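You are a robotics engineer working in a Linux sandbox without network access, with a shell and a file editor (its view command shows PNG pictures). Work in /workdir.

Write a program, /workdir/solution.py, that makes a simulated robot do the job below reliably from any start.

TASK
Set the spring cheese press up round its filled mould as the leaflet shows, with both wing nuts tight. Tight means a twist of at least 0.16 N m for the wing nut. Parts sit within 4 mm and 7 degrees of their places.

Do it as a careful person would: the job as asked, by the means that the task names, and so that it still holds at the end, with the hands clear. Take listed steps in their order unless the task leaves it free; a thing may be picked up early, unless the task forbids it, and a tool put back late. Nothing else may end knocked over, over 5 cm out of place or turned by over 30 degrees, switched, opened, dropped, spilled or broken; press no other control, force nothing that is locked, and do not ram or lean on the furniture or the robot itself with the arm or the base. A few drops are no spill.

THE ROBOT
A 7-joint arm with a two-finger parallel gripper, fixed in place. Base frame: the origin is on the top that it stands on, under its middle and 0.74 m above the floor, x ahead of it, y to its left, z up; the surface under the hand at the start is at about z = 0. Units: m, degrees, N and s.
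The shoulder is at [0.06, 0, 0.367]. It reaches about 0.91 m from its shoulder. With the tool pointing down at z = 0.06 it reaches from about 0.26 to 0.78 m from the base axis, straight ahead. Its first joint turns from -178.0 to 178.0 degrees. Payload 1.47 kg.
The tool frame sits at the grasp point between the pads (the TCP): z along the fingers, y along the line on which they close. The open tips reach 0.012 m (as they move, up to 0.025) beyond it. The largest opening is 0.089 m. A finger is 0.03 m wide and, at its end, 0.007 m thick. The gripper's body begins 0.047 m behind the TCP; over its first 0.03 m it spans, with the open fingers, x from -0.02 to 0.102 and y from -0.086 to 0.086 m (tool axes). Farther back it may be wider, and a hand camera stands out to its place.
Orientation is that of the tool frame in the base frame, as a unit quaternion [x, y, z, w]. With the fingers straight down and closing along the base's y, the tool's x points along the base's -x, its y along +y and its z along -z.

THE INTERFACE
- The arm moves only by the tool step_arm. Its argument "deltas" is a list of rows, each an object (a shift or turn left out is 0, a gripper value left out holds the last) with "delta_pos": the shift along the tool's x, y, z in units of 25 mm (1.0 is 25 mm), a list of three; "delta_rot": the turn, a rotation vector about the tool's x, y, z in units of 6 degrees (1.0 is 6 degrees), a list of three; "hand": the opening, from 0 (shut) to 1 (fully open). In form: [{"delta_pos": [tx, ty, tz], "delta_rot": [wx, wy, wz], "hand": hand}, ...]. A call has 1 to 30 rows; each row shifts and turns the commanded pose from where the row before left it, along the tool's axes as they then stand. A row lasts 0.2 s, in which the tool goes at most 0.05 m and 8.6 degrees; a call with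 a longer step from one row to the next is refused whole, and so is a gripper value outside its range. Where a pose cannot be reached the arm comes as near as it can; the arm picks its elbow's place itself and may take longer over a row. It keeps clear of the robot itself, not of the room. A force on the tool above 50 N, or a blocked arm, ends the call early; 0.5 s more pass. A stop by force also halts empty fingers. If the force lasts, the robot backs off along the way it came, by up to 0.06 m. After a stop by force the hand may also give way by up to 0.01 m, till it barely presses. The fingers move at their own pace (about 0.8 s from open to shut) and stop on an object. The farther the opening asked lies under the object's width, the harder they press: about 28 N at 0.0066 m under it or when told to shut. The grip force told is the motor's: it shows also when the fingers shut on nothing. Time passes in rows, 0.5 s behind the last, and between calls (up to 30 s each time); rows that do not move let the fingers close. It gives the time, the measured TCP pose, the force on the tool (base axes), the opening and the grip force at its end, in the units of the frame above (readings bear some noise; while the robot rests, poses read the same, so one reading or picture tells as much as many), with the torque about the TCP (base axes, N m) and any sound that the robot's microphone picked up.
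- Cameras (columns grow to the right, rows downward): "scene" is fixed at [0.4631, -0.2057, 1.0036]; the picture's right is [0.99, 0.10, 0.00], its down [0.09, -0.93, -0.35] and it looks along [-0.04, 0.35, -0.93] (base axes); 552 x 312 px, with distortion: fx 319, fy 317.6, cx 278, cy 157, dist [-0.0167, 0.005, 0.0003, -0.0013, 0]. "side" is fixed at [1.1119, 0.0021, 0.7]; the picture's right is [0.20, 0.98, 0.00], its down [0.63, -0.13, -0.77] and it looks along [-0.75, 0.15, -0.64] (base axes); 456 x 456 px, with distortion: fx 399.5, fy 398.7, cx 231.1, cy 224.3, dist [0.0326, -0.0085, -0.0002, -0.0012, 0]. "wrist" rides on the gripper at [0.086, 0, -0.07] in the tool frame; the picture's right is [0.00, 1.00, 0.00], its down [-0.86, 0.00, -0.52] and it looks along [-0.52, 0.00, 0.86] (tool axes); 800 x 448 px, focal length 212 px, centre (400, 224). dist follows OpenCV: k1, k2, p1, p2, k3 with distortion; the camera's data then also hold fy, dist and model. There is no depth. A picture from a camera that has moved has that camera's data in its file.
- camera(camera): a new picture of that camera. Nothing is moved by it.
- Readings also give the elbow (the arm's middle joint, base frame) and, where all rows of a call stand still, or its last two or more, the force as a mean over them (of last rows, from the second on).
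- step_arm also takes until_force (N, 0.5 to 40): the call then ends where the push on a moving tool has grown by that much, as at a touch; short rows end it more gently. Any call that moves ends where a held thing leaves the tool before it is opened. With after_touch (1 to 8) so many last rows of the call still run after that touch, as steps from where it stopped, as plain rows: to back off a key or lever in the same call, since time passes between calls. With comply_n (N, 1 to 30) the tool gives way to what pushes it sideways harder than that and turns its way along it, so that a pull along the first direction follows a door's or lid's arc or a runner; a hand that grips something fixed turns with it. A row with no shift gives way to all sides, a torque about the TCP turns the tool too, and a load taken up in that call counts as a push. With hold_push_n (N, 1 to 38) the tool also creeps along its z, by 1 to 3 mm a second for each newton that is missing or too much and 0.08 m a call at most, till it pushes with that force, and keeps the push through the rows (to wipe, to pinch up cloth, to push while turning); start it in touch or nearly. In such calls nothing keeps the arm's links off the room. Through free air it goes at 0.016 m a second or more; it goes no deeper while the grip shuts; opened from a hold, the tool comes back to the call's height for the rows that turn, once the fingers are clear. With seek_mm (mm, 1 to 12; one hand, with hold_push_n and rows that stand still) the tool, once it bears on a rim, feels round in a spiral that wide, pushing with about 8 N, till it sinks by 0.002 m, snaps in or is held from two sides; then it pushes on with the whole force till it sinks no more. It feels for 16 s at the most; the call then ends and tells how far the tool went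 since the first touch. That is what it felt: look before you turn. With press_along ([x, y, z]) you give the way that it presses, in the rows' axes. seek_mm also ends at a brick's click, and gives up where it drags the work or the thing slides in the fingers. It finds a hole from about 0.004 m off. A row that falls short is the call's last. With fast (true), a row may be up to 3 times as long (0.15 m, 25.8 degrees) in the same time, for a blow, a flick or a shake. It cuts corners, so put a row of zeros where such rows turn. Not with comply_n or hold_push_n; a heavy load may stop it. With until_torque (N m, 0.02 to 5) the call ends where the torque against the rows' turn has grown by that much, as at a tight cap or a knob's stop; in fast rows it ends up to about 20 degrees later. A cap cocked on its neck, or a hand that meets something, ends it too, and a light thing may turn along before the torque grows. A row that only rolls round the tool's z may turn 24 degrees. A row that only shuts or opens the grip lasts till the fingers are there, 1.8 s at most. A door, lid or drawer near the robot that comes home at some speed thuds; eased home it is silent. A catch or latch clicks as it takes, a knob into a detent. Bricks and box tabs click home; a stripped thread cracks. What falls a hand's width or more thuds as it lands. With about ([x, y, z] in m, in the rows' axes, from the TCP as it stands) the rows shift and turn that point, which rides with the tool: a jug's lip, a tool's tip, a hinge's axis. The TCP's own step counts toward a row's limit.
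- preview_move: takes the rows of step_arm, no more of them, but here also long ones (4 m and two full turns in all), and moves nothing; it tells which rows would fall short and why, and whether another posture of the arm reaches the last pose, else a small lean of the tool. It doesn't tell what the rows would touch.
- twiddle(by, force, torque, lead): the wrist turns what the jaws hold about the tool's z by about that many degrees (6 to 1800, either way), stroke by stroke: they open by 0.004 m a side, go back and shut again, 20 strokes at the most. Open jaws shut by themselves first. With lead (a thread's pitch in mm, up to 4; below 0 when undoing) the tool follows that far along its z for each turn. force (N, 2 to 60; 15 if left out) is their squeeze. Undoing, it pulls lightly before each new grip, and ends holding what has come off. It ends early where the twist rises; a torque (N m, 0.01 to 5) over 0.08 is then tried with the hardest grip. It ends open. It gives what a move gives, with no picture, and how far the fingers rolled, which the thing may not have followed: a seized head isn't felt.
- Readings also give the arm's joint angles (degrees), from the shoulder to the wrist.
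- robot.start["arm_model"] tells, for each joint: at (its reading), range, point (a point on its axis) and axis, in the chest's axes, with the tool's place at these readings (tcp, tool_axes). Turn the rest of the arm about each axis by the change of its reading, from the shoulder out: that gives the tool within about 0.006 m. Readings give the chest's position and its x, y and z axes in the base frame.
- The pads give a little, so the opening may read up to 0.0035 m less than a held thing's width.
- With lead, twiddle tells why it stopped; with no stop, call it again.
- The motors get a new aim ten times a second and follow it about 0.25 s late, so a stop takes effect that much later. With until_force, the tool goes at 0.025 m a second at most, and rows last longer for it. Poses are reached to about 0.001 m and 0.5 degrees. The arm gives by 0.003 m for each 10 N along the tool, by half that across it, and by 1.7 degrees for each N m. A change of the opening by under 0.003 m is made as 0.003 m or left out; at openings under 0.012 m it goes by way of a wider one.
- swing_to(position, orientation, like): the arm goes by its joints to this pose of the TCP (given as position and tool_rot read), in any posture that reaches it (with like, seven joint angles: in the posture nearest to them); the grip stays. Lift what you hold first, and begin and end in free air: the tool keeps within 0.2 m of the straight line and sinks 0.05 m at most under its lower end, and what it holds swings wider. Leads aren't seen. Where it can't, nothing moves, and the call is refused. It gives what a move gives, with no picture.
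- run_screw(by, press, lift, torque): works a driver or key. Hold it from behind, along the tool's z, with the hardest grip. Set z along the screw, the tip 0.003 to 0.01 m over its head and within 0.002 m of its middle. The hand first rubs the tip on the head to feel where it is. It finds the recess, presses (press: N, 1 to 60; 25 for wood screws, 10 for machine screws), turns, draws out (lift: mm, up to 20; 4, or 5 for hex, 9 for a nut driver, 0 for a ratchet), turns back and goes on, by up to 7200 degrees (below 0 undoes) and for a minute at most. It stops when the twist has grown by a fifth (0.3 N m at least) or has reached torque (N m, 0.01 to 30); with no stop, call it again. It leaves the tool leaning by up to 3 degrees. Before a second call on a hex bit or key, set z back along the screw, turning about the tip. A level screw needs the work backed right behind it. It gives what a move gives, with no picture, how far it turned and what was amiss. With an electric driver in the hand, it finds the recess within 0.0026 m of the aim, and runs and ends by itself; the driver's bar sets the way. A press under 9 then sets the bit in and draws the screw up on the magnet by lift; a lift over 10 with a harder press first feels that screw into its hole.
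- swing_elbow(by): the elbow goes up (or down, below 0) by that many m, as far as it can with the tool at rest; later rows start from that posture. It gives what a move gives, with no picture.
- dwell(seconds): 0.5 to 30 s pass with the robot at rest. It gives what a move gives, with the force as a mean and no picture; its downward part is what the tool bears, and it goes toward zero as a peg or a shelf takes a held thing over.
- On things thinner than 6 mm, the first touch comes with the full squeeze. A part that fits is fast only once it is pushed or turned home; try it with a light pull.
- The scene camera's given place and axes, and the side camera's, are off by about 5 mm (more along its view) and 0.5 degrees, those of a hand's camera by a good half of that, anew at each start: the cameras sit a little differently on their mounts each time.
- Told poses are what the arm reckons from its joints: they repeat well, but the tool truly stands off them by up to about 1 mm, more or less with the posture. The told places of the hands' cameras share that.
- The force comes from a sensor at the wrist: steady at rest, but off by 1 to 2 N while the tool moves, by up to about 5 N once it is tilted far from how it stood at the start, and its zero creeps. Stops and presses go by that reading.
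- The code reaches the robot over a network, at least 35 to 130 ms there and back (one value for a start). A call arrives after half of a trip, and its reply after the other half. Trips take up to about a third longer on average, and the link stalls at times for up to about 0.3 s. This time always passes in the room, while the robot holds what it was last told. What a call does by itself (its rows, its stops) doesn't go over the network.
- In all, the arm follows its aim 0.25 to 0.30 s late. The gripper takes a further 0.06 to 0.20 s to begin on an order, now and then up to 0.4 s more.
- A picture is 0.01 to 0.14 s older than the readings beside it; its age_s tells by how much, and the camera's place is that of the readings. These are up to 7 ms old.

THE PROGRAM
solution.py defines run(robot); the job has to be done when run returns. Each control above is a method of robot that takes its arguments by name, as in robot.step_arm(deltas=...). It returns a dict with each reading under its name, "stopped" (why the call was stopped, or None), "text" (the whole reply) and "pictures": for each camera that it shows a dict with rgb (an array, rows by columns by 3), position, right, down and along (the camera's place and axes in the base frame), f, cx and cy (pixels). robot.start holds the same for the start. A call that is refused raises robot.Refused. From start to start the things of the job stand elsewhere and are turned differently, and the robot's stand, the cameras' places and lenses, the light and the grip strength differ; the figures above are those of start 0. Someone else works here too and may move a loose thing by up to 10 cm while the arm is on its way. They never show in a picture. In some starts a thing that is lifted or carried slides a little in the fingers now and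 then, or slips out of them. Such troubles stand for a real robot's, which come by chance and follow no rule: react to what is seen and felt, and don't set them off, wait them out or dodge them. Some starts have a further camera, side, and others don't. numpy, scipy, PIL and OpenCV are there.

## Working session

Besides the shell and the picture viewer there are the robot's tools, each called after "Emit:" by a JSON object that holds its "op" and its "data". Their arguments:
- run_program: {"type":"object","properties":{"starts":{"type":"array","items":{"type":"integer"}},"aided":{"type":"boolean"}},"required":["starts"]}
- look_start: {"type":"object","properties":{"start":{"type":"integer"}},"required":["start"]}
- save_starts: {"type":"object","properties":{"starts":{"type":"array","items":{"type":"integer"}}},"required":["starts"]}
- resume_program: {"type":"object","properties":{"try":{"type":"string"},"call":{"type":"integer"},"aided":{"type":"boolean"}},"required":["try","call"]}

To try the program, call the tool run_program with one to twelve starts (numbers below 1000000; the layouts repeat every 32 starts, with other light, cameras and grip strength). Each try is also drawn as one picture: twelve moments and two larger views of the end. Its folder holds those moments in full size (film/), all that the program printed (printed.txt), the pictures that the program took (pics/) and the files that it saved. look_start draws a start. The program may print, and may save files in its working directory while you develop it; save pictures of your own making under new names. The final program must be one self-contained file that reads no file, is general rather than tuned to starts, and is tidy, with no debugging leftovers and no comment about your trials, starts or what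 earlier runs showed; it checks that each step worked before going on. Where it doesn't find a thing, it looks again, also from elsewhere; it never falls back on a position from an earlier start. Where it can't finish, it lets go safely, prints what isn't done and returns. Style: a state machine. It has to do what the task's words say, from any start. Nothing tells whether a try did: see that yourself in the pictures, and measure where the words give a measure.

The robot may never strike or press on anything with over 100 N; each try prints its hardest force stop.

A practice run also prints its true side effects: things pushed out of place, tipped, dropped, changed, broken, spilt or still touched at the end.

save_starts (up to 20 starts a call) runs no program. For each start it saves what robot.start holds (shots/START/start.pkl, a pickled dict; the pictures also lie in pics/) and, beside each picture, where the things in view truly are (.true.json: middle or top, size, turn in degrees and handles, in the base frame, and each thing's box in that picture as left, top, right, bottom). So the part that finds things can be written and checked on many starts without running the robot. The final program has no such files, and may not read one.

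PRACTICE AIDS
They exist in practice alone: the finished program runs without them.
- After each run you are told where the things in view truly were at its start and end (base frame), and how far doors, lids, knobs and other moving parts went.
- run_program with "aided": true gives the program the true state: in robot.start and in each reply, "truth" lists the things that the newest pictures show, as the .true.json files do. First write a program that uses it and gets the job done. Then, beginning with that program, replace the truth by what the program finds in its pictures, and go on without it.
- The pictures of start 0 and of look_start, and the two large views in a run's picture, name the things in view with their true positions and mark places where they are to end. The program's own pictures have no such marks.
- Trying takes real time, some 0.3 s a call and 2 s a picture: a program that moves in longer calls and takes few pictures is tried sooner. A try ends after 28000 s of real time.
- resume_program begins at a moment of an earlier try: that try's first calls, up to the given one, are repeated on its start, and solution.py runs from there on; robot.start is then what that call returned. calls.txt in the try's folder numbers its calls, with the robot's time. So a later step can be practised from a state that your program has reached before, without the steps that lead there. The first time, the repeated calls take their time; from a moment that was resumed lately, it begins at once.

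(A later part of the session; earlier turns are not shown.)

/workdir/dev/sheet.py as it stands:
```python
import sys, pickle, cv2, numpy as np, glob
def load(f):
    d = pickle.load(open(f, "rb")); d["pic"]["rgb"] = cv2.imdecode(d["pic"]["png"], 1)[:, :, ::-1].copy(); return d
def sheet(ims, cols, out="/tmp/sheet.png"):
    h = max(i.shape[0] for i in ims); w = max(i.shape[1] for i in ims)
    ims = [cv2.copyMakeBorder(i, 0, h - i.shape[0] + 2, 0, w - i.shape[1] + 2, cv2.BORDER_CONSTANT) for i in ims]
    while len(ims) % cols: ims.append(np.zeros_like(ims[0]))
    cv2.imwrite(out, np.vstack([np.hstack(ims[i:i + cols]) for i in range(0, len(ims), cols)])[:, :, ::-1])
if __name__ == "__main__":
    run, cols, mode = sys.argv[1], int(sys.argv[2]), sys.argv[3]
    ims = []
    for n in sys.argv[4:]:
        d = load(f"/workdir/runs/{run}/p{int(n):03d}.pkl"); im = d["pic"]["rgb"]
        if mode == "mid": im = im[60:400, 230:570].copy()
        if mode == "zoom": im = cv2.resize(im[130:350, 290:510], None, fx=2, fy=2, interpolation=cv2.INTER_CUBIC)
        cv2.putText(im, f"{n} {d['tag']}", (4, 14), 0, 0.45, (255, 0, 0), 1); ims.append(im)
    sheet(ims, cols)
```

View /workdir/runs/060_start381/film.png

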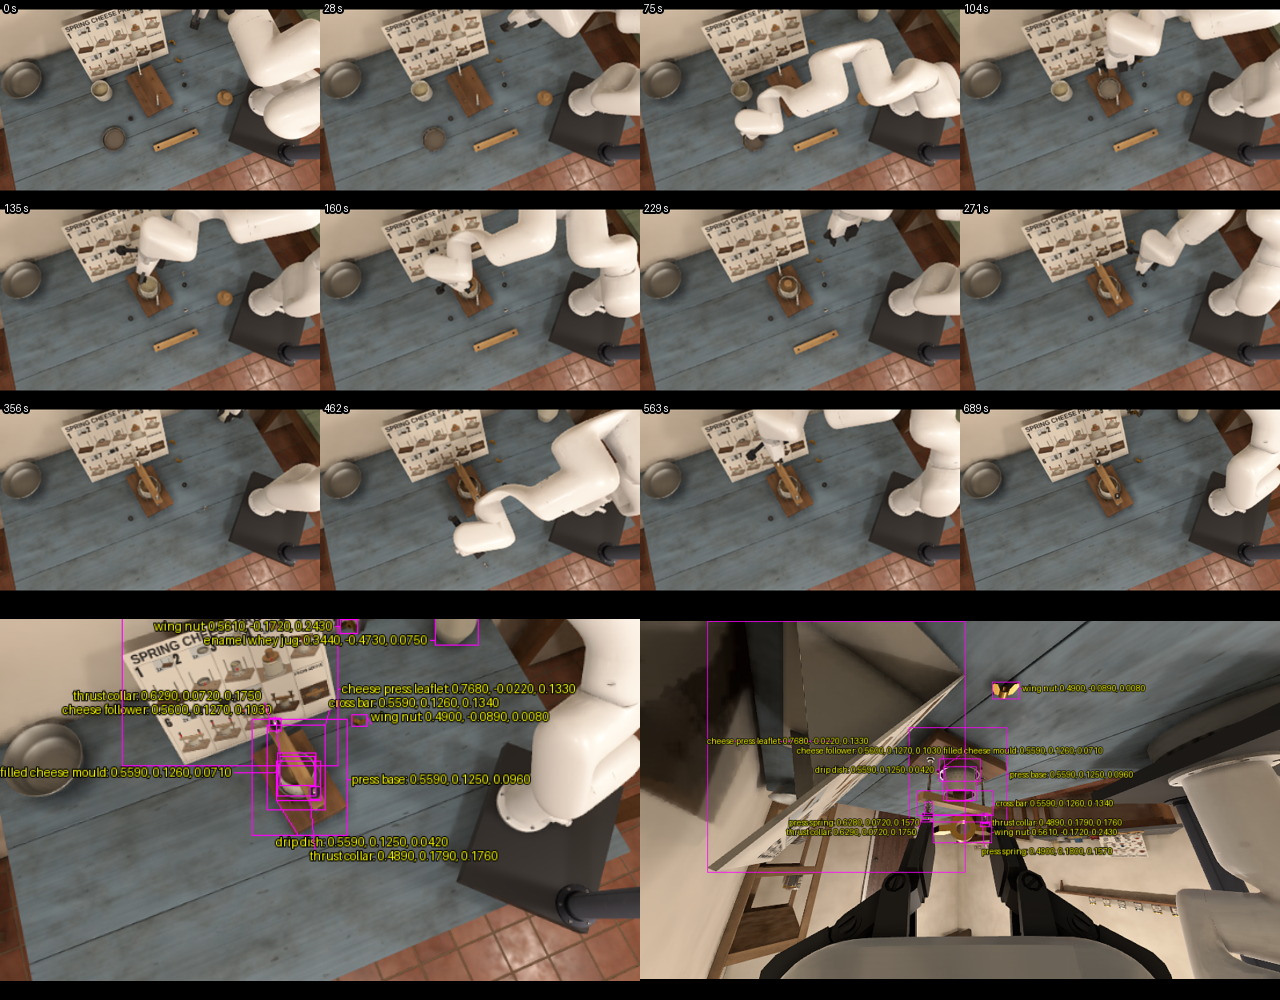

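```bash
cd /workdir; cat src/x_debug.py; cat dev/h.py; cat dev/x_fitted.py; ls runs/060_start381 | head -20; grep -n "FOUND\|leaflet" runs/060_start381/log.txt | cut -c1-400 | head
```

```text
import pickle as _pickle
np.set_printoptions(precision=4, suppress=True, linewidth=250)
_state = {"n": 0, "truth": [], "old": []}
def _err(kind, pose):
    t = true_near(kind, pose(UP * kind.height / 2), _state["truth"] + _state["old"] * (not any(t["name"] == _NAMES[kind.name] for t in _state["truth"]))) if _state["truth"] else None
    if not t: return f"at {np.round(pose(UP * kind.height / 2), 4)} yaw {pose.yaw:.0f} lean {pose.lean:.0f}"
    b = true_pose(kind, t); mid = UP * kind.height / 2
    return f"err {np.round((pose(mid) - b(mid)) * 1e3, 1)} yaw {0 if kind.is_round and pose.lean < 45 else wrap(pose.yaw - b.yaw, 180):.1f} lean {pose.lean:.0f}/{t['tilt']}"
def _text(x):
    if isinstance(x, Fit): return f"q {x.quality:.2f} " + _err(x.kind, x.pose)
    if isinstance(x, World):
        keep = _state["truth"]; _state["truth"] = _state["old"]
        out = "".join(f"\n    {p.kind.name} " + (_err(p.kind, p.pose) if p.pose else "NONE") for p in [x.base, x.leaflet] + x.steps if not p.fitted)
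        _state["truth"] = keep; return out
    return str(x)
def trace(*a):
    if a[0] == "STATE": _state["tag"] = f"{a[1]} {a[2]}"
    with open("log.txt", "a") as f: f.write(" ".join(map(_text, a)) + "\n")
def _logged(name):
    inner = getattr(Arm, name)
    def outer(self, *a, **k):
        try: return inner(self, *a, **k)
        finally:
            r = self.reply
            trace(f"  {r['time_s']:.1f} {name} p", self.pose.p, "e", np.round((self.pose.p - self.aim.p) * 1e3, 1), np.round(np.degrees(rotvec(self.pose.R @ self.aim.R.T)), 1), "F", self.force, "T", self.torque, "w", self.width, np.round(np.degrees(self.q)).astype(int), (self.stopped or "")[:70], r.get("sound", ""), list(k.items()) or "")
    setattr(Arm, name, outer)
_read = Arm.read
def _read2(self, reply): self.reply = reply; _read(self, reply)
Arm.read = _read2
for _n in ("follow", "swing", "set_jaws", "rest"): _logged(_n)
def _picture(self, tag=""):
    r = self.robot.camera(camera="wrist"); _state["n"] += 1; _state["truth"] = r.get("truth", [])
    if _state["n"] == 1: trace("KEYS", list(r), list(r["pictures"]["wrist"]))
    if _state.get("tag", "").split()[0] not in ("survey", "look_round") or _state.get("prev", "") != _state.get("tag"): _state["old"] = []
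    _state["prev"] = _state.get("tag")
    for t in _state["truth"]: _state["old"] = [o for o in _state["old"] if not (o["name"] == t["name"] and apart(o["centre"], t["centre"]) < 0.01)] + [t]
    pic = dict(r["pictures"]["wrist"]); pic["png"] = cv2.imencode(".png", pic.pop("rgb")[:, :, ::-1])[1]
    _pickle.dump(dict(pic=pic, truth=_state["truth"], width=self.width, tag=tag or _state.get("tag", ""), q=self.q, belief=_belief()), open(f"p{_state['n']:03d}.pkl", "wb"))
    trace("  PIC", _state["n"], tag)
    return r["pictures"]["wrist"]
Arm.picture = _picture
_NAMES = {"base": "press base", "drip dish": "drip dish", "mould": "filled cheese mould", "follower": "cheese follower", "cross bar": "cross bar", "spring": "press spring", "collar": "thrust collar", "wing nut": "wing nut", "leaflet": "cheese press leaflet"}
def true_pose(kind, t):
    c = np.array(t["centre"])
    if kind is BASE or kind is LEAFLET: return Pose(c * FLAT, spin(t["yaw"]))
    R = spin(t["yaw"]) @ rot([np.radians(t["tilt"] if t["tilt"] > 45 else 0), 0, 0])
    return Pose(c - R[:, 2] * kind.height / 2, R)
def true_near(kind, p, truth=None):
    T = [t for t in (truth or _state["truth"]) if t["name"] == _NAMES[kind.name]]
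    return min(T, key=lambda t: np.linalg.norm(np.array(t["centre"]) - p)) if T else None
_job_init = Job.__init__
def _job_init2(self, robot): _job_init(self, robot); _state["job"] = self
Job.__init__ = _job_init2
def _belief():
    j = _state["job"]; w = j.world; P = [w.base, w.leaflet] + w.steps
    return dict(parts=[(p.pose and (p.pose.p, p.pose.R), p.fitted) for p in P], part=P.index(j.part) if j.part else None, hold=j.hold and (j.hold.p, j.hold.R), tool=(j.arm.pose.p, j.arm.pose.R))
import sys, glob, pickle, time, json, os; sys.path.insert(0, "/workdir/dev")
src = "".join(open(f"/workdir/src/{n}.py").read() for n in ("a_geo", "b_arm", "c1_shapes", "c2_view", "c3_eyes"))
exec(compile(src, "src", "exec"))
x = open("/workdir/src/x_debug.py").read(); exec(x[x.index("_NAMES = "):x.index("_job_init")])
from sheet import load, sheet
np.set_printoptions(precision=2, suppress=True, linewidth=200)
def trace(*a): pass
KINDS = {k.name: k for k in SHAPES}
def pic(run, n, mount):
    d = load(f"/workdir/runs/{run}/p{n:03d}.pkl"); v = View(d["pic"], Pose(*d["belief"]["tool"]), d["width"], mount); v.rgb = d["pic"]["rgb"]; v.d = d; v.n = n
    return v
def mount_of(run):
    f = f"/workdir/dev/mount_{run}.npy"
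    if not os.path.exists(f):
        m = Calibration(); V = [pic(run, n, m) for n in range(1, 7)]; learn_table_colour(V, m); learn_mount(V, m); np.save(f, np.r_[m.mount.p, rotvec(m.mount.R), m.warmth, m.light])
    a = np.load(f); return Calibration(Pose(a[:3], rot(a[3:6])), a[6], a[7])
def world_of(v):
    w = World(); P = [w.base, w.leaflet] + w.steps; b = v.d["belief"]
    for p, (pose, fitted) in zip(P, b["parts"]): p.pose, p.fitted = pose and Pose(*pose), fitted
    return w, (P[b["part"]] if b["part"] is not None else None), b["hold"] and Pose(*b["hold"])
def overlay(v, items, things=(), zoom=3, half=75, at=None):
    c = v.project(at if at is not None else items[0][1](UP * items[0][0].height / 2)); x0, y0 = int(np.clip(c[0] - half, 0, 800 - 2 * half)), int(np.clip(c[1] - half, 0, 448 - 2 * half))
    im = cv2.resize(v.rgb[y0:y0 + 2 * half, x0:x0 + 2 * half], None, fx=zoom, fy=zoom, interpolation=cv2.INTER_CUBIC)
    for kind, pose, *col in items:
        for u in v.project(pose(v.edges(kind, pose, [t for t in things if t[1] is not SHAPES[kind] or np.linalg.norm(t[0].p - pose.p) > 0.02])[:, 0])):
            cv2.circle(im, tuple(np.round(((u - [x0, y0] + 0.5) * zoom - 0.5) * 16).astype(int)), 14, col[0] if col else (255, 0, 0), -1, cv2.LINE_AA, 4)
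    return im
RUNS = ["016_start1", "016_start6", "016_start10"] + [f"018_start{s}" for s in (2, 3, 5, 7, 8, 9, 12, 21)]
def truths(V):
    seen = []
    for v in V:
        for t in v.d["truth"]: seen[:] = [o for o in seen if not (o["name"] == t["name"] and apart(o["centre"], t["centre"]) < 0.01)] + [t]
    return [(k, true_pose(k, t)) for k in SHAPES for t in seen if t["name"] == _NAMES[k.name]]
def err(kind, a, b):
    mid = UP * kind.height / 2
    return np.r_[(a(mid) - b(mid)) * 1e3, 0 if kind.is_round else wrap(a.yaw - b.yaw, 180), np.degrees(np.arccos(np.clip(a.R[:, 2] @ b.R[:, 2], -1, 1)))]
_look_round = Job.look_round
def look_round(self):
    state = _look_round(self)
    for p in self.world.steps[:_FITTED]: p.pose = self.world.seat(p); p.fitted = True
    return state
Job.look_round = look_round
calls.txt
film
film.png
log.txt
p001.pkl
p002.pkl
p003.pkl
p004.pkl
p005.pkl
p006.pkl
p007.pkl
p008.pkl
p009.pkl
p010.pkl
p011.pkl
p012.pkl
p013.pkl
p014.pkl
p015.pkl
p016.pkl
14:  CANDIDATES leaflet [0.4, 0.03, 0.01, 0.01, 0.01, 0.04]
15:  FOUND 
17:    leaflet err [4.4 2.3 0.2] yaw 0.6 lean 0/0
43:  CANDIDATES leaflet [0.35, 0.04, 0.02, 0.01, 0.01, 0.02]
51:  FOUND 
53:    leaflet err [3.8 2.  0.3] yaw 0.4 lean 0/0
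218:  CANDIDATES leaflet [0.4, 0.01, 0.02, 0.01, 0.01, 0.0]
223:  FOUND 
225:    leaflet err [-0.5 -1.7  0.3] yaw 0.2 lean 0/0
345:  CANDIDATES leaflet [0.39, 0.03, 0.02, 0.02, 0.02, 0.0]
```

```bash
cd /workdir; cat src/a_geo.py
```

```text
"""Sets a spring cheese press up round its mould and tightens both wing nuts.

Every part is found with the hand's camera, by fitting a model of its shape to the pictures. Grasps and arm
postures are chosen against a model of the obstacles. A state machine (Job) works through the leaflet's steps,
checks each one, and fetches a part again if it was moved or has slipped.
"""
import itertools
from dataclasses import dataclass, field

import cv2
import numpy as np
from scipy import ndimage, optimize, spatial
from scipy.spatial.transform import Rotation

MM = 1e-3
UP = np.array([0.0, 0.0, 1.0])
FLAT = np.array([1.0, 1.0, 0.0])


class Setback(Exception):
    """A step did not work; it may be tried again."""


# ---------------------------------------------------------------- geometry

def rot(vector):
    return cv2.Rodrigues(np.asarray(vector, float))[0]


def rotvec(R):
    return Rotation.from_matrix(R).as_rotvec()


def spin(degrees):
    return rot(UP * np.radians(degrees))


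def tipped(yaw, lean):
    """Axes whose x heads for yaw and whose z leans from the upright by lean."""
    return spin(yaw) @ rot([np.radians(lean), 0, 0])


def level(degrees):
    return spin(degrees)[:, 0]


def heading(vector):
    return np.degrees(np.arctan2(vector[1], vector[0]))


def wrap(degrees, period=360):
    return (degrees + period / 2) % period - period / 2


def apart(a, b):
    return float(np.hypot(a[0] - b[0], a[1] - b[1]))


def down(yaw, tilt=0):
    """Tool axes: x heads for yaw, and the fingers lean from straight down toward x by tilt."""
    return spin(yaw) @ np.diag([1.0, -1.0, -1.0]) @ rot([0, np.radians(tilt), 0])


@dataclass
class Pose:
    p: np.ndarray
    R: np.ndarray = field(default_factory=lambda: np.eye(3))

    def __matmul__(self, other):
        return Pose(self(other.p), self.R @ other.R)

    def __call__(self, points):
        return np.asarray(points) @ self.R.T + self.p

    def inverse(self):
        return Pose(-self.p @ self.R, self.R.T)

    def shifted(self, shift):
        return Pose(self.p + shift, self.R)

    def turned(self, turn, about):
        return Pose(about + turn @ (self.p - about), turn @ self.R)

    @property
    def yaw(self):
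        return heading(self.R[:, 0])

    @property
    def lean(self):
        return np.degrees(np.arccos(np.clip(self.R[2, 2], -1, 1)))


# ---------------------------------------------------------------- the press

@dataclass(frozen=True)
class Kind:
    """A part's size. Its frame lies in the middle of its underside, with z up and x along its length."""
    name: str
    length: float
    width: float
    height: float
    held_width: float = 0    # of the place where the jaws take it
    opening: float = 0       # of the jaws on their way to it
    tips_at: float = 0       # height of the finger tips on it
    mouth: float = 0         # height at which it meets what it is fitted to
    seat: float = 0          # height of its underside in the finished press
    leans: tuple = (0,)      # with which it can rest on the table

    @property
    def is_round(self):
        return self.length == self.width

    def hull(self):
        """Points round the part's bottom, its shoulder and its top."""
        if self.is_round:
            angles = np.linspace(0, 2 * np.pi, 16, endpoint=False)
            outline = np.c_[np.cos(angles), np.sin(angles)] * self.width / 2
        else:
            outline = np.array([(x * self.length, y * self.width)
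                                for x in np.linspace(-0.5, 0.5, 11) for y in (-0.5, 0.5)])
        top = outline * {FOLLOWER: 2 * KNOB_RADIUS / self.width, NUT: (1, 0.25)}.get(self, 1)
        rings = ((outline, 0), (outline, min(SHOULDER, self.height)), (top, self.height))
        return np.vstack([np.insert(points, 2, height, axis=1) for points, height in rings])


BASE = Kind("base", 0.230, 0.144, 0.032)
DISH = Kind("drip dish", 0.108, 0.108, 0.020, 0.005, 0.024, 0.009, 0.042, 0.032)
MOULD = Kind("mould", 0.084, 0.084, 0.072, 0.084, 0.089, 0.040, 0.041, 0.035)
FOLLOWER = Kind("follower", 0.076, 0.076, 0.044, 0.034, 0.052, 0.024, 0.107, 0.081)
BAR = Kind("cross bar", 0.216, 0.030, 0.018, 0.030, 0.048, 0.005, 0.193, 0.125, (0, 90))
SPRING = Kind("spring", 0.015, 0.015, 0.028, 0.015, 0.032, 0.006, 0.193, 0.143, (0, 90))
COLLAR = Kind("collar", 0.024, 0.024, 0.009, 0.024, 0.040, 0.0015, 0.193, 0.171)
NUT = Kind("wing nut", 0.042, 0.016, 0.021, 0.016, 0.034, 0.003, 0.193, 0.188, (0, 90, 121))
LEAFLET = Kind("leaflet", 0.420, 0.193, 0.265)

ROD_AT, ROD_RADIUS, ROD_TOP = 0.088, 0.004, 0.193
PEG_AT = 0.043
PITCH = 1.25 * MM
KNOB_RADIUS = 0.017
SHOULDER = 0.012          # height of the follower's disc, and of a nut's boss
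WING_ROLL = 17            # degrees by which a lying nut can roll before a wing meets the table
LEAFLET_RUN = 0.165


def resting(kind, spot, R):
    """The pose, with the given axes, of a part that touches the table and has its middle over a spot."""
    return Pose((spot - R[:, 2] * kind.height / 2) * FLAT - UP * (kind.hull() @ R[2]).min(), R)


def ways_to_rest(kind, spot):
    """Poses that a small part may have at a spot, in steps of 45 degrees."""
    return [resting(kind, spot, tipped(yaw, lean)) for lean in kind.leans
            for yaw in range(0, (45 if kind.is_round else 180) if lean == 0 else (180 if kind.is_round else 360), 45)]


def ways_to_lean(kind, spot, yaw):
    """Poses of a large part that rests on the table at one side and on something else at the other."""
    turns = [rot(level(yaw + side) * np.arctan2(rise, kind.length if side % 180 else kind.width))
             for rise in (0.02, 0.04) for side in range(0, 360, 45 if kind.is_round else 90)]
    poses = [resting(kind, spot, turn @ tipped(yaw, lean)) for lean in kind.leans for turn in turns]
    return [pose for pose in poses if pose.lean < 100]


@dataclass(eq=False)
class Part:
    kind: Kind
    pose: Pose = None
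    rod: int = 0             # -1 or 1 for a part that goes on one rod
    at_press: Pose = None    # where it last was, once it has been brought to the press
    fitted: bool = False
    tight: bool = False
    turned: float = 0        # degrees by which a nut has been run down

    @property
    def upright(self):
        return self.pose.lean < 45

    @property
    def middle(self):
        return self.pose(UP * self.kind.height / 2)

    @property
    def on_table(self):
        return self.middle[2] < max(self.kind.height, 0.02)

    def at_rest(self):
        """The nearest pose in which the part rests on the table."""
        lean = min(self.kind.leans, key=lambda lean: abs(lean - self.pose.lean))
        return resting(self.kind, self.middle, tipped(heading(self.pose.R[:, 2]) + 90 if lean else self.pose.yaw, lean))

    def off_rest(self):
        """The motion from that pose to the one that it has; it is none unless the part lies on something."""
        return self.pose @ self.at_rest().inverse()

    def solids(self):
        kind, pose = self.kind, self.pose
        top = pose(kind.hull())[:, 2].max()
        if not self.upright:
            return [slab(Pose(self.middle, pose.R), kind.length + 4 * MM, kind.height + 4 * MM, top)]
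        if kind is BASE:
            return [slab(pose, kind.length, kind.width, top)] + \
                [post(pose([side * ROD_AT, 0, 0]), ROD_RADIUS, ROD_TOP) for side in (-1, 1)] + \
                [post(pose([x * PEG_AT, y * PEG_AT, 0]), 0.003, 0.041) for x in (-1, 1) for y in (-1, 1)]
        if kind is FOLLOWER:
            return [post(pose.p, kind.width / 2, pose.p[2] + SHOULDER), post(pose.p, KNOB_RADIUS, top)]
        return [post(pose.p, kind.width / 2, top) if kind.is_round else slab(pose, kind.length, kind.width, top)]


# ---------------------------------------------------------------- obstacles

def post(at, radius, top):
    return at[0], at[1], 0, 0, 0, radius, top


def slab(pose, length, width, top):
    return pose.p[0], pose.p[1], np.radians(pose.yaw), length / 2, width / 2, 0, top


STAND_PLATE = slab(Pose(np.array([0.003, 0.045, 0])), 0.266, 0.340, 0.100)
STAND_FOOT = post((0, 0), 0.11, 0.07)    # the plate juts out over it, and low parts can get under the plate
STAND_POST = post((-0.09, 0.17), 0.045, 1.0)
ARM_FOOT = post((0.06, 0), 0.065, 0.45)
LINK_OBSTACLES = (STAND_PLATE, post((-0.09, 0.17), 0.005, 1.0))    # the robot itself gives the post its berth
LAST_AZIMUTH = 85         # the forearm is clear of the post up to here


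def gaps(solids, points):
    """Distance of each point from the nearest solid. A solid is a rounded box that rises from the table."""
    x, y, yaw, a, b, radius, top = np.array(solids).T
    dx, dy = points[..., :1] - x, points[..., 1:2] - y
    u = np.abs(dx * np.cos(yaw) + dy * np.sin(yaw)) - a
    v = np.abs(dy * np.cos(yaw) - dx * np.sin(yaw)) - b
    beside = np.hypot(np.maximum(u, 0), np.maximum(v, 0)) + np.minimum(np.maximum(u, v), 0) - radius
    above = points[..., 2:] - top
    outside = np.hypot(np.maximum(beside, 0), np.maximum(above, 0))
    return (outside + np.minimum(np.maximum(beside, above), 0)).min(-1)


class World:
    """Where things are believed to be."""

    def __init__(self):
        self.base, self.leaflet = Part(BASE), Part(LEAFLET)
        self.steps = [Part(kind) for kind in (DISH, MOULD, FOLLOWER, BAR)] + \
            [Part(kind, rod=rod) for kind in (SPRING, COLLAR, NUT) for rod in (1, -1)]
        self.mould, self.nuts = self.steps[1], self.steps[-2:]
        self.bare_spots = np.zeros((0, 4))    # places on the table, each with the radius that is seen to be clear

    def known(self, but=()):
        return [part for part in [self.base] + self.steps if part.pose is not None and part not in but]

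    def seat(self, part):
        if part.kind is FOLLOWER and self.mould.fitted:
            return self.mould.pose @ Pose(UP * (FOLLOWER.seat - MOULD.seat))
        return self.base.pose @ Pose(np.array([part.rod * ROD_AT, 0, part.kind.seat]))

    def seated(self, part):
        """Whether a part is in its place; a nut may be anywhere on its way down the thread."""
        seat = self.seat(part)
        above, lowest = part.pose.p[2] - seat.p[2], (-13 if part.kind is NUT else -4) * MM
        return apart(part.pose.p, seat.p) < 3.3 * MM and part.pose.lean < 6 and lowest < above < 4 * MM

    def place(self, part, pose):
        """Notes a part's pose; what is fitted to the base goes with it."""
        if part is self.base and part.pose is not None:
            for other in self.steps:
                if other.fitted:
                    other.pose = pose @ part.pose.inverse() @ other.pose
        part.pose = pose

    def backdrop(self):
        """The wall behind the leaflet, and the back corners of the table with their crockery."""
        pose = self.leaflet.pose
        if pose is None:
            return []
        return [slab(pose @ Pose(np.array([0, 0.62, 0])), 3, 1, 2)] + \
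            [slab(pose @ Pose(np.array([side * 0.7, 0, 0])), 0.4, 0.24, 0.2) for side in (-1, 1)]

    def room(self, balls, but=(), fixed=(STAND_PLATE, STAND_POST, ARM_FOOT)):
        """The least distance of balls (..., n, 4) from everything on the table."""
        points = balls[..., :3]
        solids = [solid for part in self.known(but) for solid in part.solids()]
        gap = gaps(solids + self.backdrop() + list(fixed), points)
        pose = self.leaflet.pose
        if pose is not None:
            slope = np.array([0, -LEAFLET.height, LEAFLET_RUN]) / np.hypot(LEAFLET.height, LEAFLET_RUN)
            face = (pose.inverse()(points) + [0, LEAFLET.width / 2, 0]) @ slope
            card = gaps([slab(pose, LEAFLET.length, LEAFLET.width, LEAFLET.height)], points)
            gap = np.minimum(gap, np.maximum(card, face))
        return (gap - balls[..., 3]).min(-1)


# ---------------------------------------------------------------- the robot's shape

FULL_OPENING = 0.089
PAD_HALF = 0.015


def tip_reach(opening):
    return np.interp(opening, [0, 0.022, 0.045, 0.067, 0.089], [0.0242, 0.025, 0.0233, 0.019, 0.012])


def finger_balls(opening):
    tip, pad = tip_reach(opening), opening / 2
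    rows = [(0.0115, pad + 0.0035, tip - 0.0035, 0.0035), (0.010, pad + 0.005, tip - 0.015, 0.005),
            (0.009, pad + 0.007, tip - 0.030, 0.007), (0.007, pad + 0.011, tip - 0.046, 0.011),
            (0.006, pad + 0.026, tip - 0.061, 0.013), (0.006, 0.046 + 0.31 * opening, -0.068, 0.014)]
    return np.array([(i * x, side * y, z, r) for x, y, z, r in rows for i in (-1, 0, 1) for side in (-1, 1)])


PALM_BALLS = np.array(
    [(x, y, -0.055, 0.008) for x in (-0.013, 0, 0.013) for y in np.linspace(-0.042, 0.042, 7)] +
    [(0, y, z, r) for y in (-0.026, 0, 0.026) for z, r in ((-0.078, 0.028), (-0.100, 0.031))] +
    [(0, y, -0.128, 0.039) for y in (-0.015, 0.015)] +
    [(0, 0, z, 0.046) for z in np.linspace(-0.16, -0.26, 5)] +
    [(-0.040, y, z, 0.018) for y in (-0.010, 0.010) for z in (-0.098, -0.122)] +
    [(0.086, 0, -0.072, 0.021), (0.066, 0, -0.092, 0.011), (0.048, 0, -0.108, 0.011),
     (0, 0.048, -0.162, 0.014)])


def carried(balls, pose):
    return np.c_[pose(balls[:, :3]), balls[:, 3]]


class Kinematics:
    """The arm's chain of joints; angles are in radians."""
    TURN_SCALE = 0.3

    def __init__(self, start):
        model, chest = start["arm_model"], np.array(start["chest position"])
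        self.at, self.limits = np.radians(model["at"]), np.radians(model["range"])
        self.points = np.array(model["point"]) + chest
        self.axes = np.array(model["axis"]) / np.linalg.norm(model["axis"], axis=1)[:, None]
        self.tool = Pose(np.array(model["tcp"]) + chest,
                         Rotation.from_matrix(np.transpose(model["tool_axes"])).as_matrix())
        self.shoulder = self.points[1]

    def azimuth(self, point):
        return heading(point - self.shoulder)

    def around(self, azimuth, radius, height):
        return self.shoulder * FLAT + radius * level(azimuth) + UP * height

    def chain(self, q):
        link, points, axes = Pose(np.zeros(3)), [], []
        for point, axis, change in zip(self.points, self.axes, q - self.at):
            points.append(link(point))
            axes.append(link.R @ axis)
            turn = rot(axis * change)
            link = link @ Pose(point - turn @ point, turn)
        return link @ self.tool, np.array(points), np.array(axes)

    def forward(self, q):
        return self.chain(q)[0]

    def link_balls(self, q):
        _, points, axes = self.chain(q)
        elbow, wrist = points[3], points[5]
        balls = [(*(wrist - axes[4] * back), 0.055) for back in (0.06, 0.12, 0.18, 0.24, 0.30)]
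        balls += [(*(wrist + axes[5] * side - axes[4] * back), 0.05) for side in (-0.05, 0, 0.05) for back in (0, 0.06)]
        return np.array(balls + [(*elbow, 0.085)])

    def toward(self, q, pose, weights=1.0):
        """One least-motion step toward a pose: new joints, the error before it, and the Jacobian."""
        now, points, axes = self.chain(q)
        error = np.r_[pose.p - now.p, self.TURN_SCALE * rotvec(pose.R @ now.R.T)]
        J = np.vstack([np.cross(axes, now.p - points).T, self.TURN_SCALE * axes.T]) * weights
        step = weights * (J.T @ np.linalg.solve(J @ J.T + 2e-5 * np.eye(6), error))
        step *= min(1, 0.4 / (np.abs(step).max() + 1e-9))
        low, high = np.minimum(self.limits[:, 0] + 0.06, q), np.maximum(self.limits[:, 1] - 0.06, q)
        return np.clip(q + step, low, high), np.linalg.norm(error), J

    def solve(self, pose, elbow=0):
        """Joints that reach the pose with the third joint at elbow degrees, or None."""
        azimuth = self.azimuth(pose.p)
        roll = wrap(azimuth - heading(np.cross(UP, pose.R[:, 1])))
        q = np.radians(np.clip([azimuth - 0.8 * elbow, 25, elbow, 115, 0, 40, roll], -170, 170))
        for _ in range(40):
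            q, error, _ = self.toward(q, pose, np.array([1, 1, 0, 1, 0.5, 1, 1]))
            if error < 0.3 * MM:
                return q
        return None

    def glide(self, q, shift):
        """Joints after a straight shift as the robot makes it (None if out of reach), and how freely it goes."""
        start, freedom = self.forward(q), 1.0
        for part in np.linspace(0, 1, 2 + int(np.linalg.norm(shift) / 0.02)):
            for _ in range(3):
                q, error, J = self.toward(q, start.shifted(shift * part))
            if error > MM:
                return None, 0
            freedom = min(freedom, np.linalg.svd(J, compute_uv=False)[-1])
        return q, freedom

    def stand_upper_arm(self, q):
        """A posture near q in which the upper arm is upright and the tool points down."""
        return np.array([np.radians(self.azimuth(self.forward(q).p)) - q[2], 0, q[2], q[3], 0, np.pi - q[3], q[6]])
```

```bash
cd /workdir; ls shots | head -50; sed -n 1,40p dev/mc3.py; cat dev/par2.sh
```

```text
0
1
10
11
12
13
137
14
15
16
160
161
162
163
164
165
166
167
168
169
17
170
171
172
173
174
175
176
177
178
179
18
180
181
182
183
184
185
186
187
188
189
19
190
191
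192
193
194
195
196
import sys; half = int(sys.argv[1]); N = int(sys.argv[2]) if len(sys.argv) > 2 else 6
exec(open("/workdir/dev/h.py").read())
import collections
def layout(s):
    st = pickle.load(open(f"/workdir/shots/{s}/start.pkl", "rb")); T = []
    for n in [s] + list(range(160 + s, 219, 32)):
        for f in glob.glob(f"/workdir/shots/{n}/pics/*.true.json"):
            j = json.load(open(f))
            for t in (j if isinstance(j, list) else j.get("things", j.get("truth"))):
                if not any(o["name"] == t["name"] and apart(o["centre"], t["centre"]) < 0.01 for o in T): T.append(t)
    w = World(); used = []
    for p in [w.base, w.leaflet] + w.steps:
        for t in T:
            if t["name"] == _NAMES[p.kind.name] and t not in used:
                used.append(t); p.pose = true_pose(p.kind, t)
                if p.kind is NUT and t["tilt"] > 45: p.pose = p.at_rest()
                break
    return st, w, T
FOOT = post((0, 0), 0.11, 0.07)
if __name__ == "__main__":
  rng = np.random.default_rng(1 + half); res = collections.Counter(); t0 = time.time()
  for s in range(half, 32, 2):
    st, w, T = layout(s); kin = Kinematics(st); pl = Planner(kin, w)
    for i, part in enumerate(w.steps):
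        if part.pose is None: print(s, "no", part.kind.name); continue
        home = part.pose
        for k in range(0 if i < 4 or i in (6, 7) else N):
            for _ in range(50):
                part.pose = home.shifted(level(rng.uniform(0, 360)) * rng.uniform(0.0, 0.1))
                part.pose = resting(part.kind, part.middle, tipped(rng.uniform(0, 360), rng.choice(part.kind.leans[:2])))
                pts = part.pose(part.kind.hull()); pts = np.c_[pts, np.zeros(len(pts))]
                if w.room(pts, [part], fixed=(STAND_PLATE, ARM_FOOT) if part.kind is MOULD else (FOOT,)) > 0.004: break
            ok = pl.best(pl.grasps(part) + pl.rough_grasps(part), part) is not None
            res[part.kind.name, ok] += 1
            if gaps([STAND_PLATE], part.middle * FLAT) < 0.01: res[part.kind.name, "under"] += 1
            if not ok: print(s, part.kind.name, round(part.pose.lean), part.pose.p.round(3)[:2], "r", round(apart(part.pose.p, kin.shoulder), 3), "az", round(kin.azimuth(part.pose.p)), "room", round(w.room(pts, [part], fixed=[(9,9,0,0,0,0,0)]), 3), "plate", round(gaps([STAND_PLATE], pts[:, :3]).min(), 3), "options", len(pl.rank(pl.grasps(part), part)))
        part.pose = w.seat(part); part.fitted = True
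  print(sorted(res.items(), key=str), round(time.time() - t0))
cd /workdir/dev; export OMP_NUM_THREADS=1 OPENBLAS_NUM_THREADS=1; s=$1; shift
python3 $s 0 "$@" > /tmp/o0 2>&1 & python3 $s 1 "$@" > /tmp/o1 2>&1; wait; cat /tmp/o0 /tmp/o1
```

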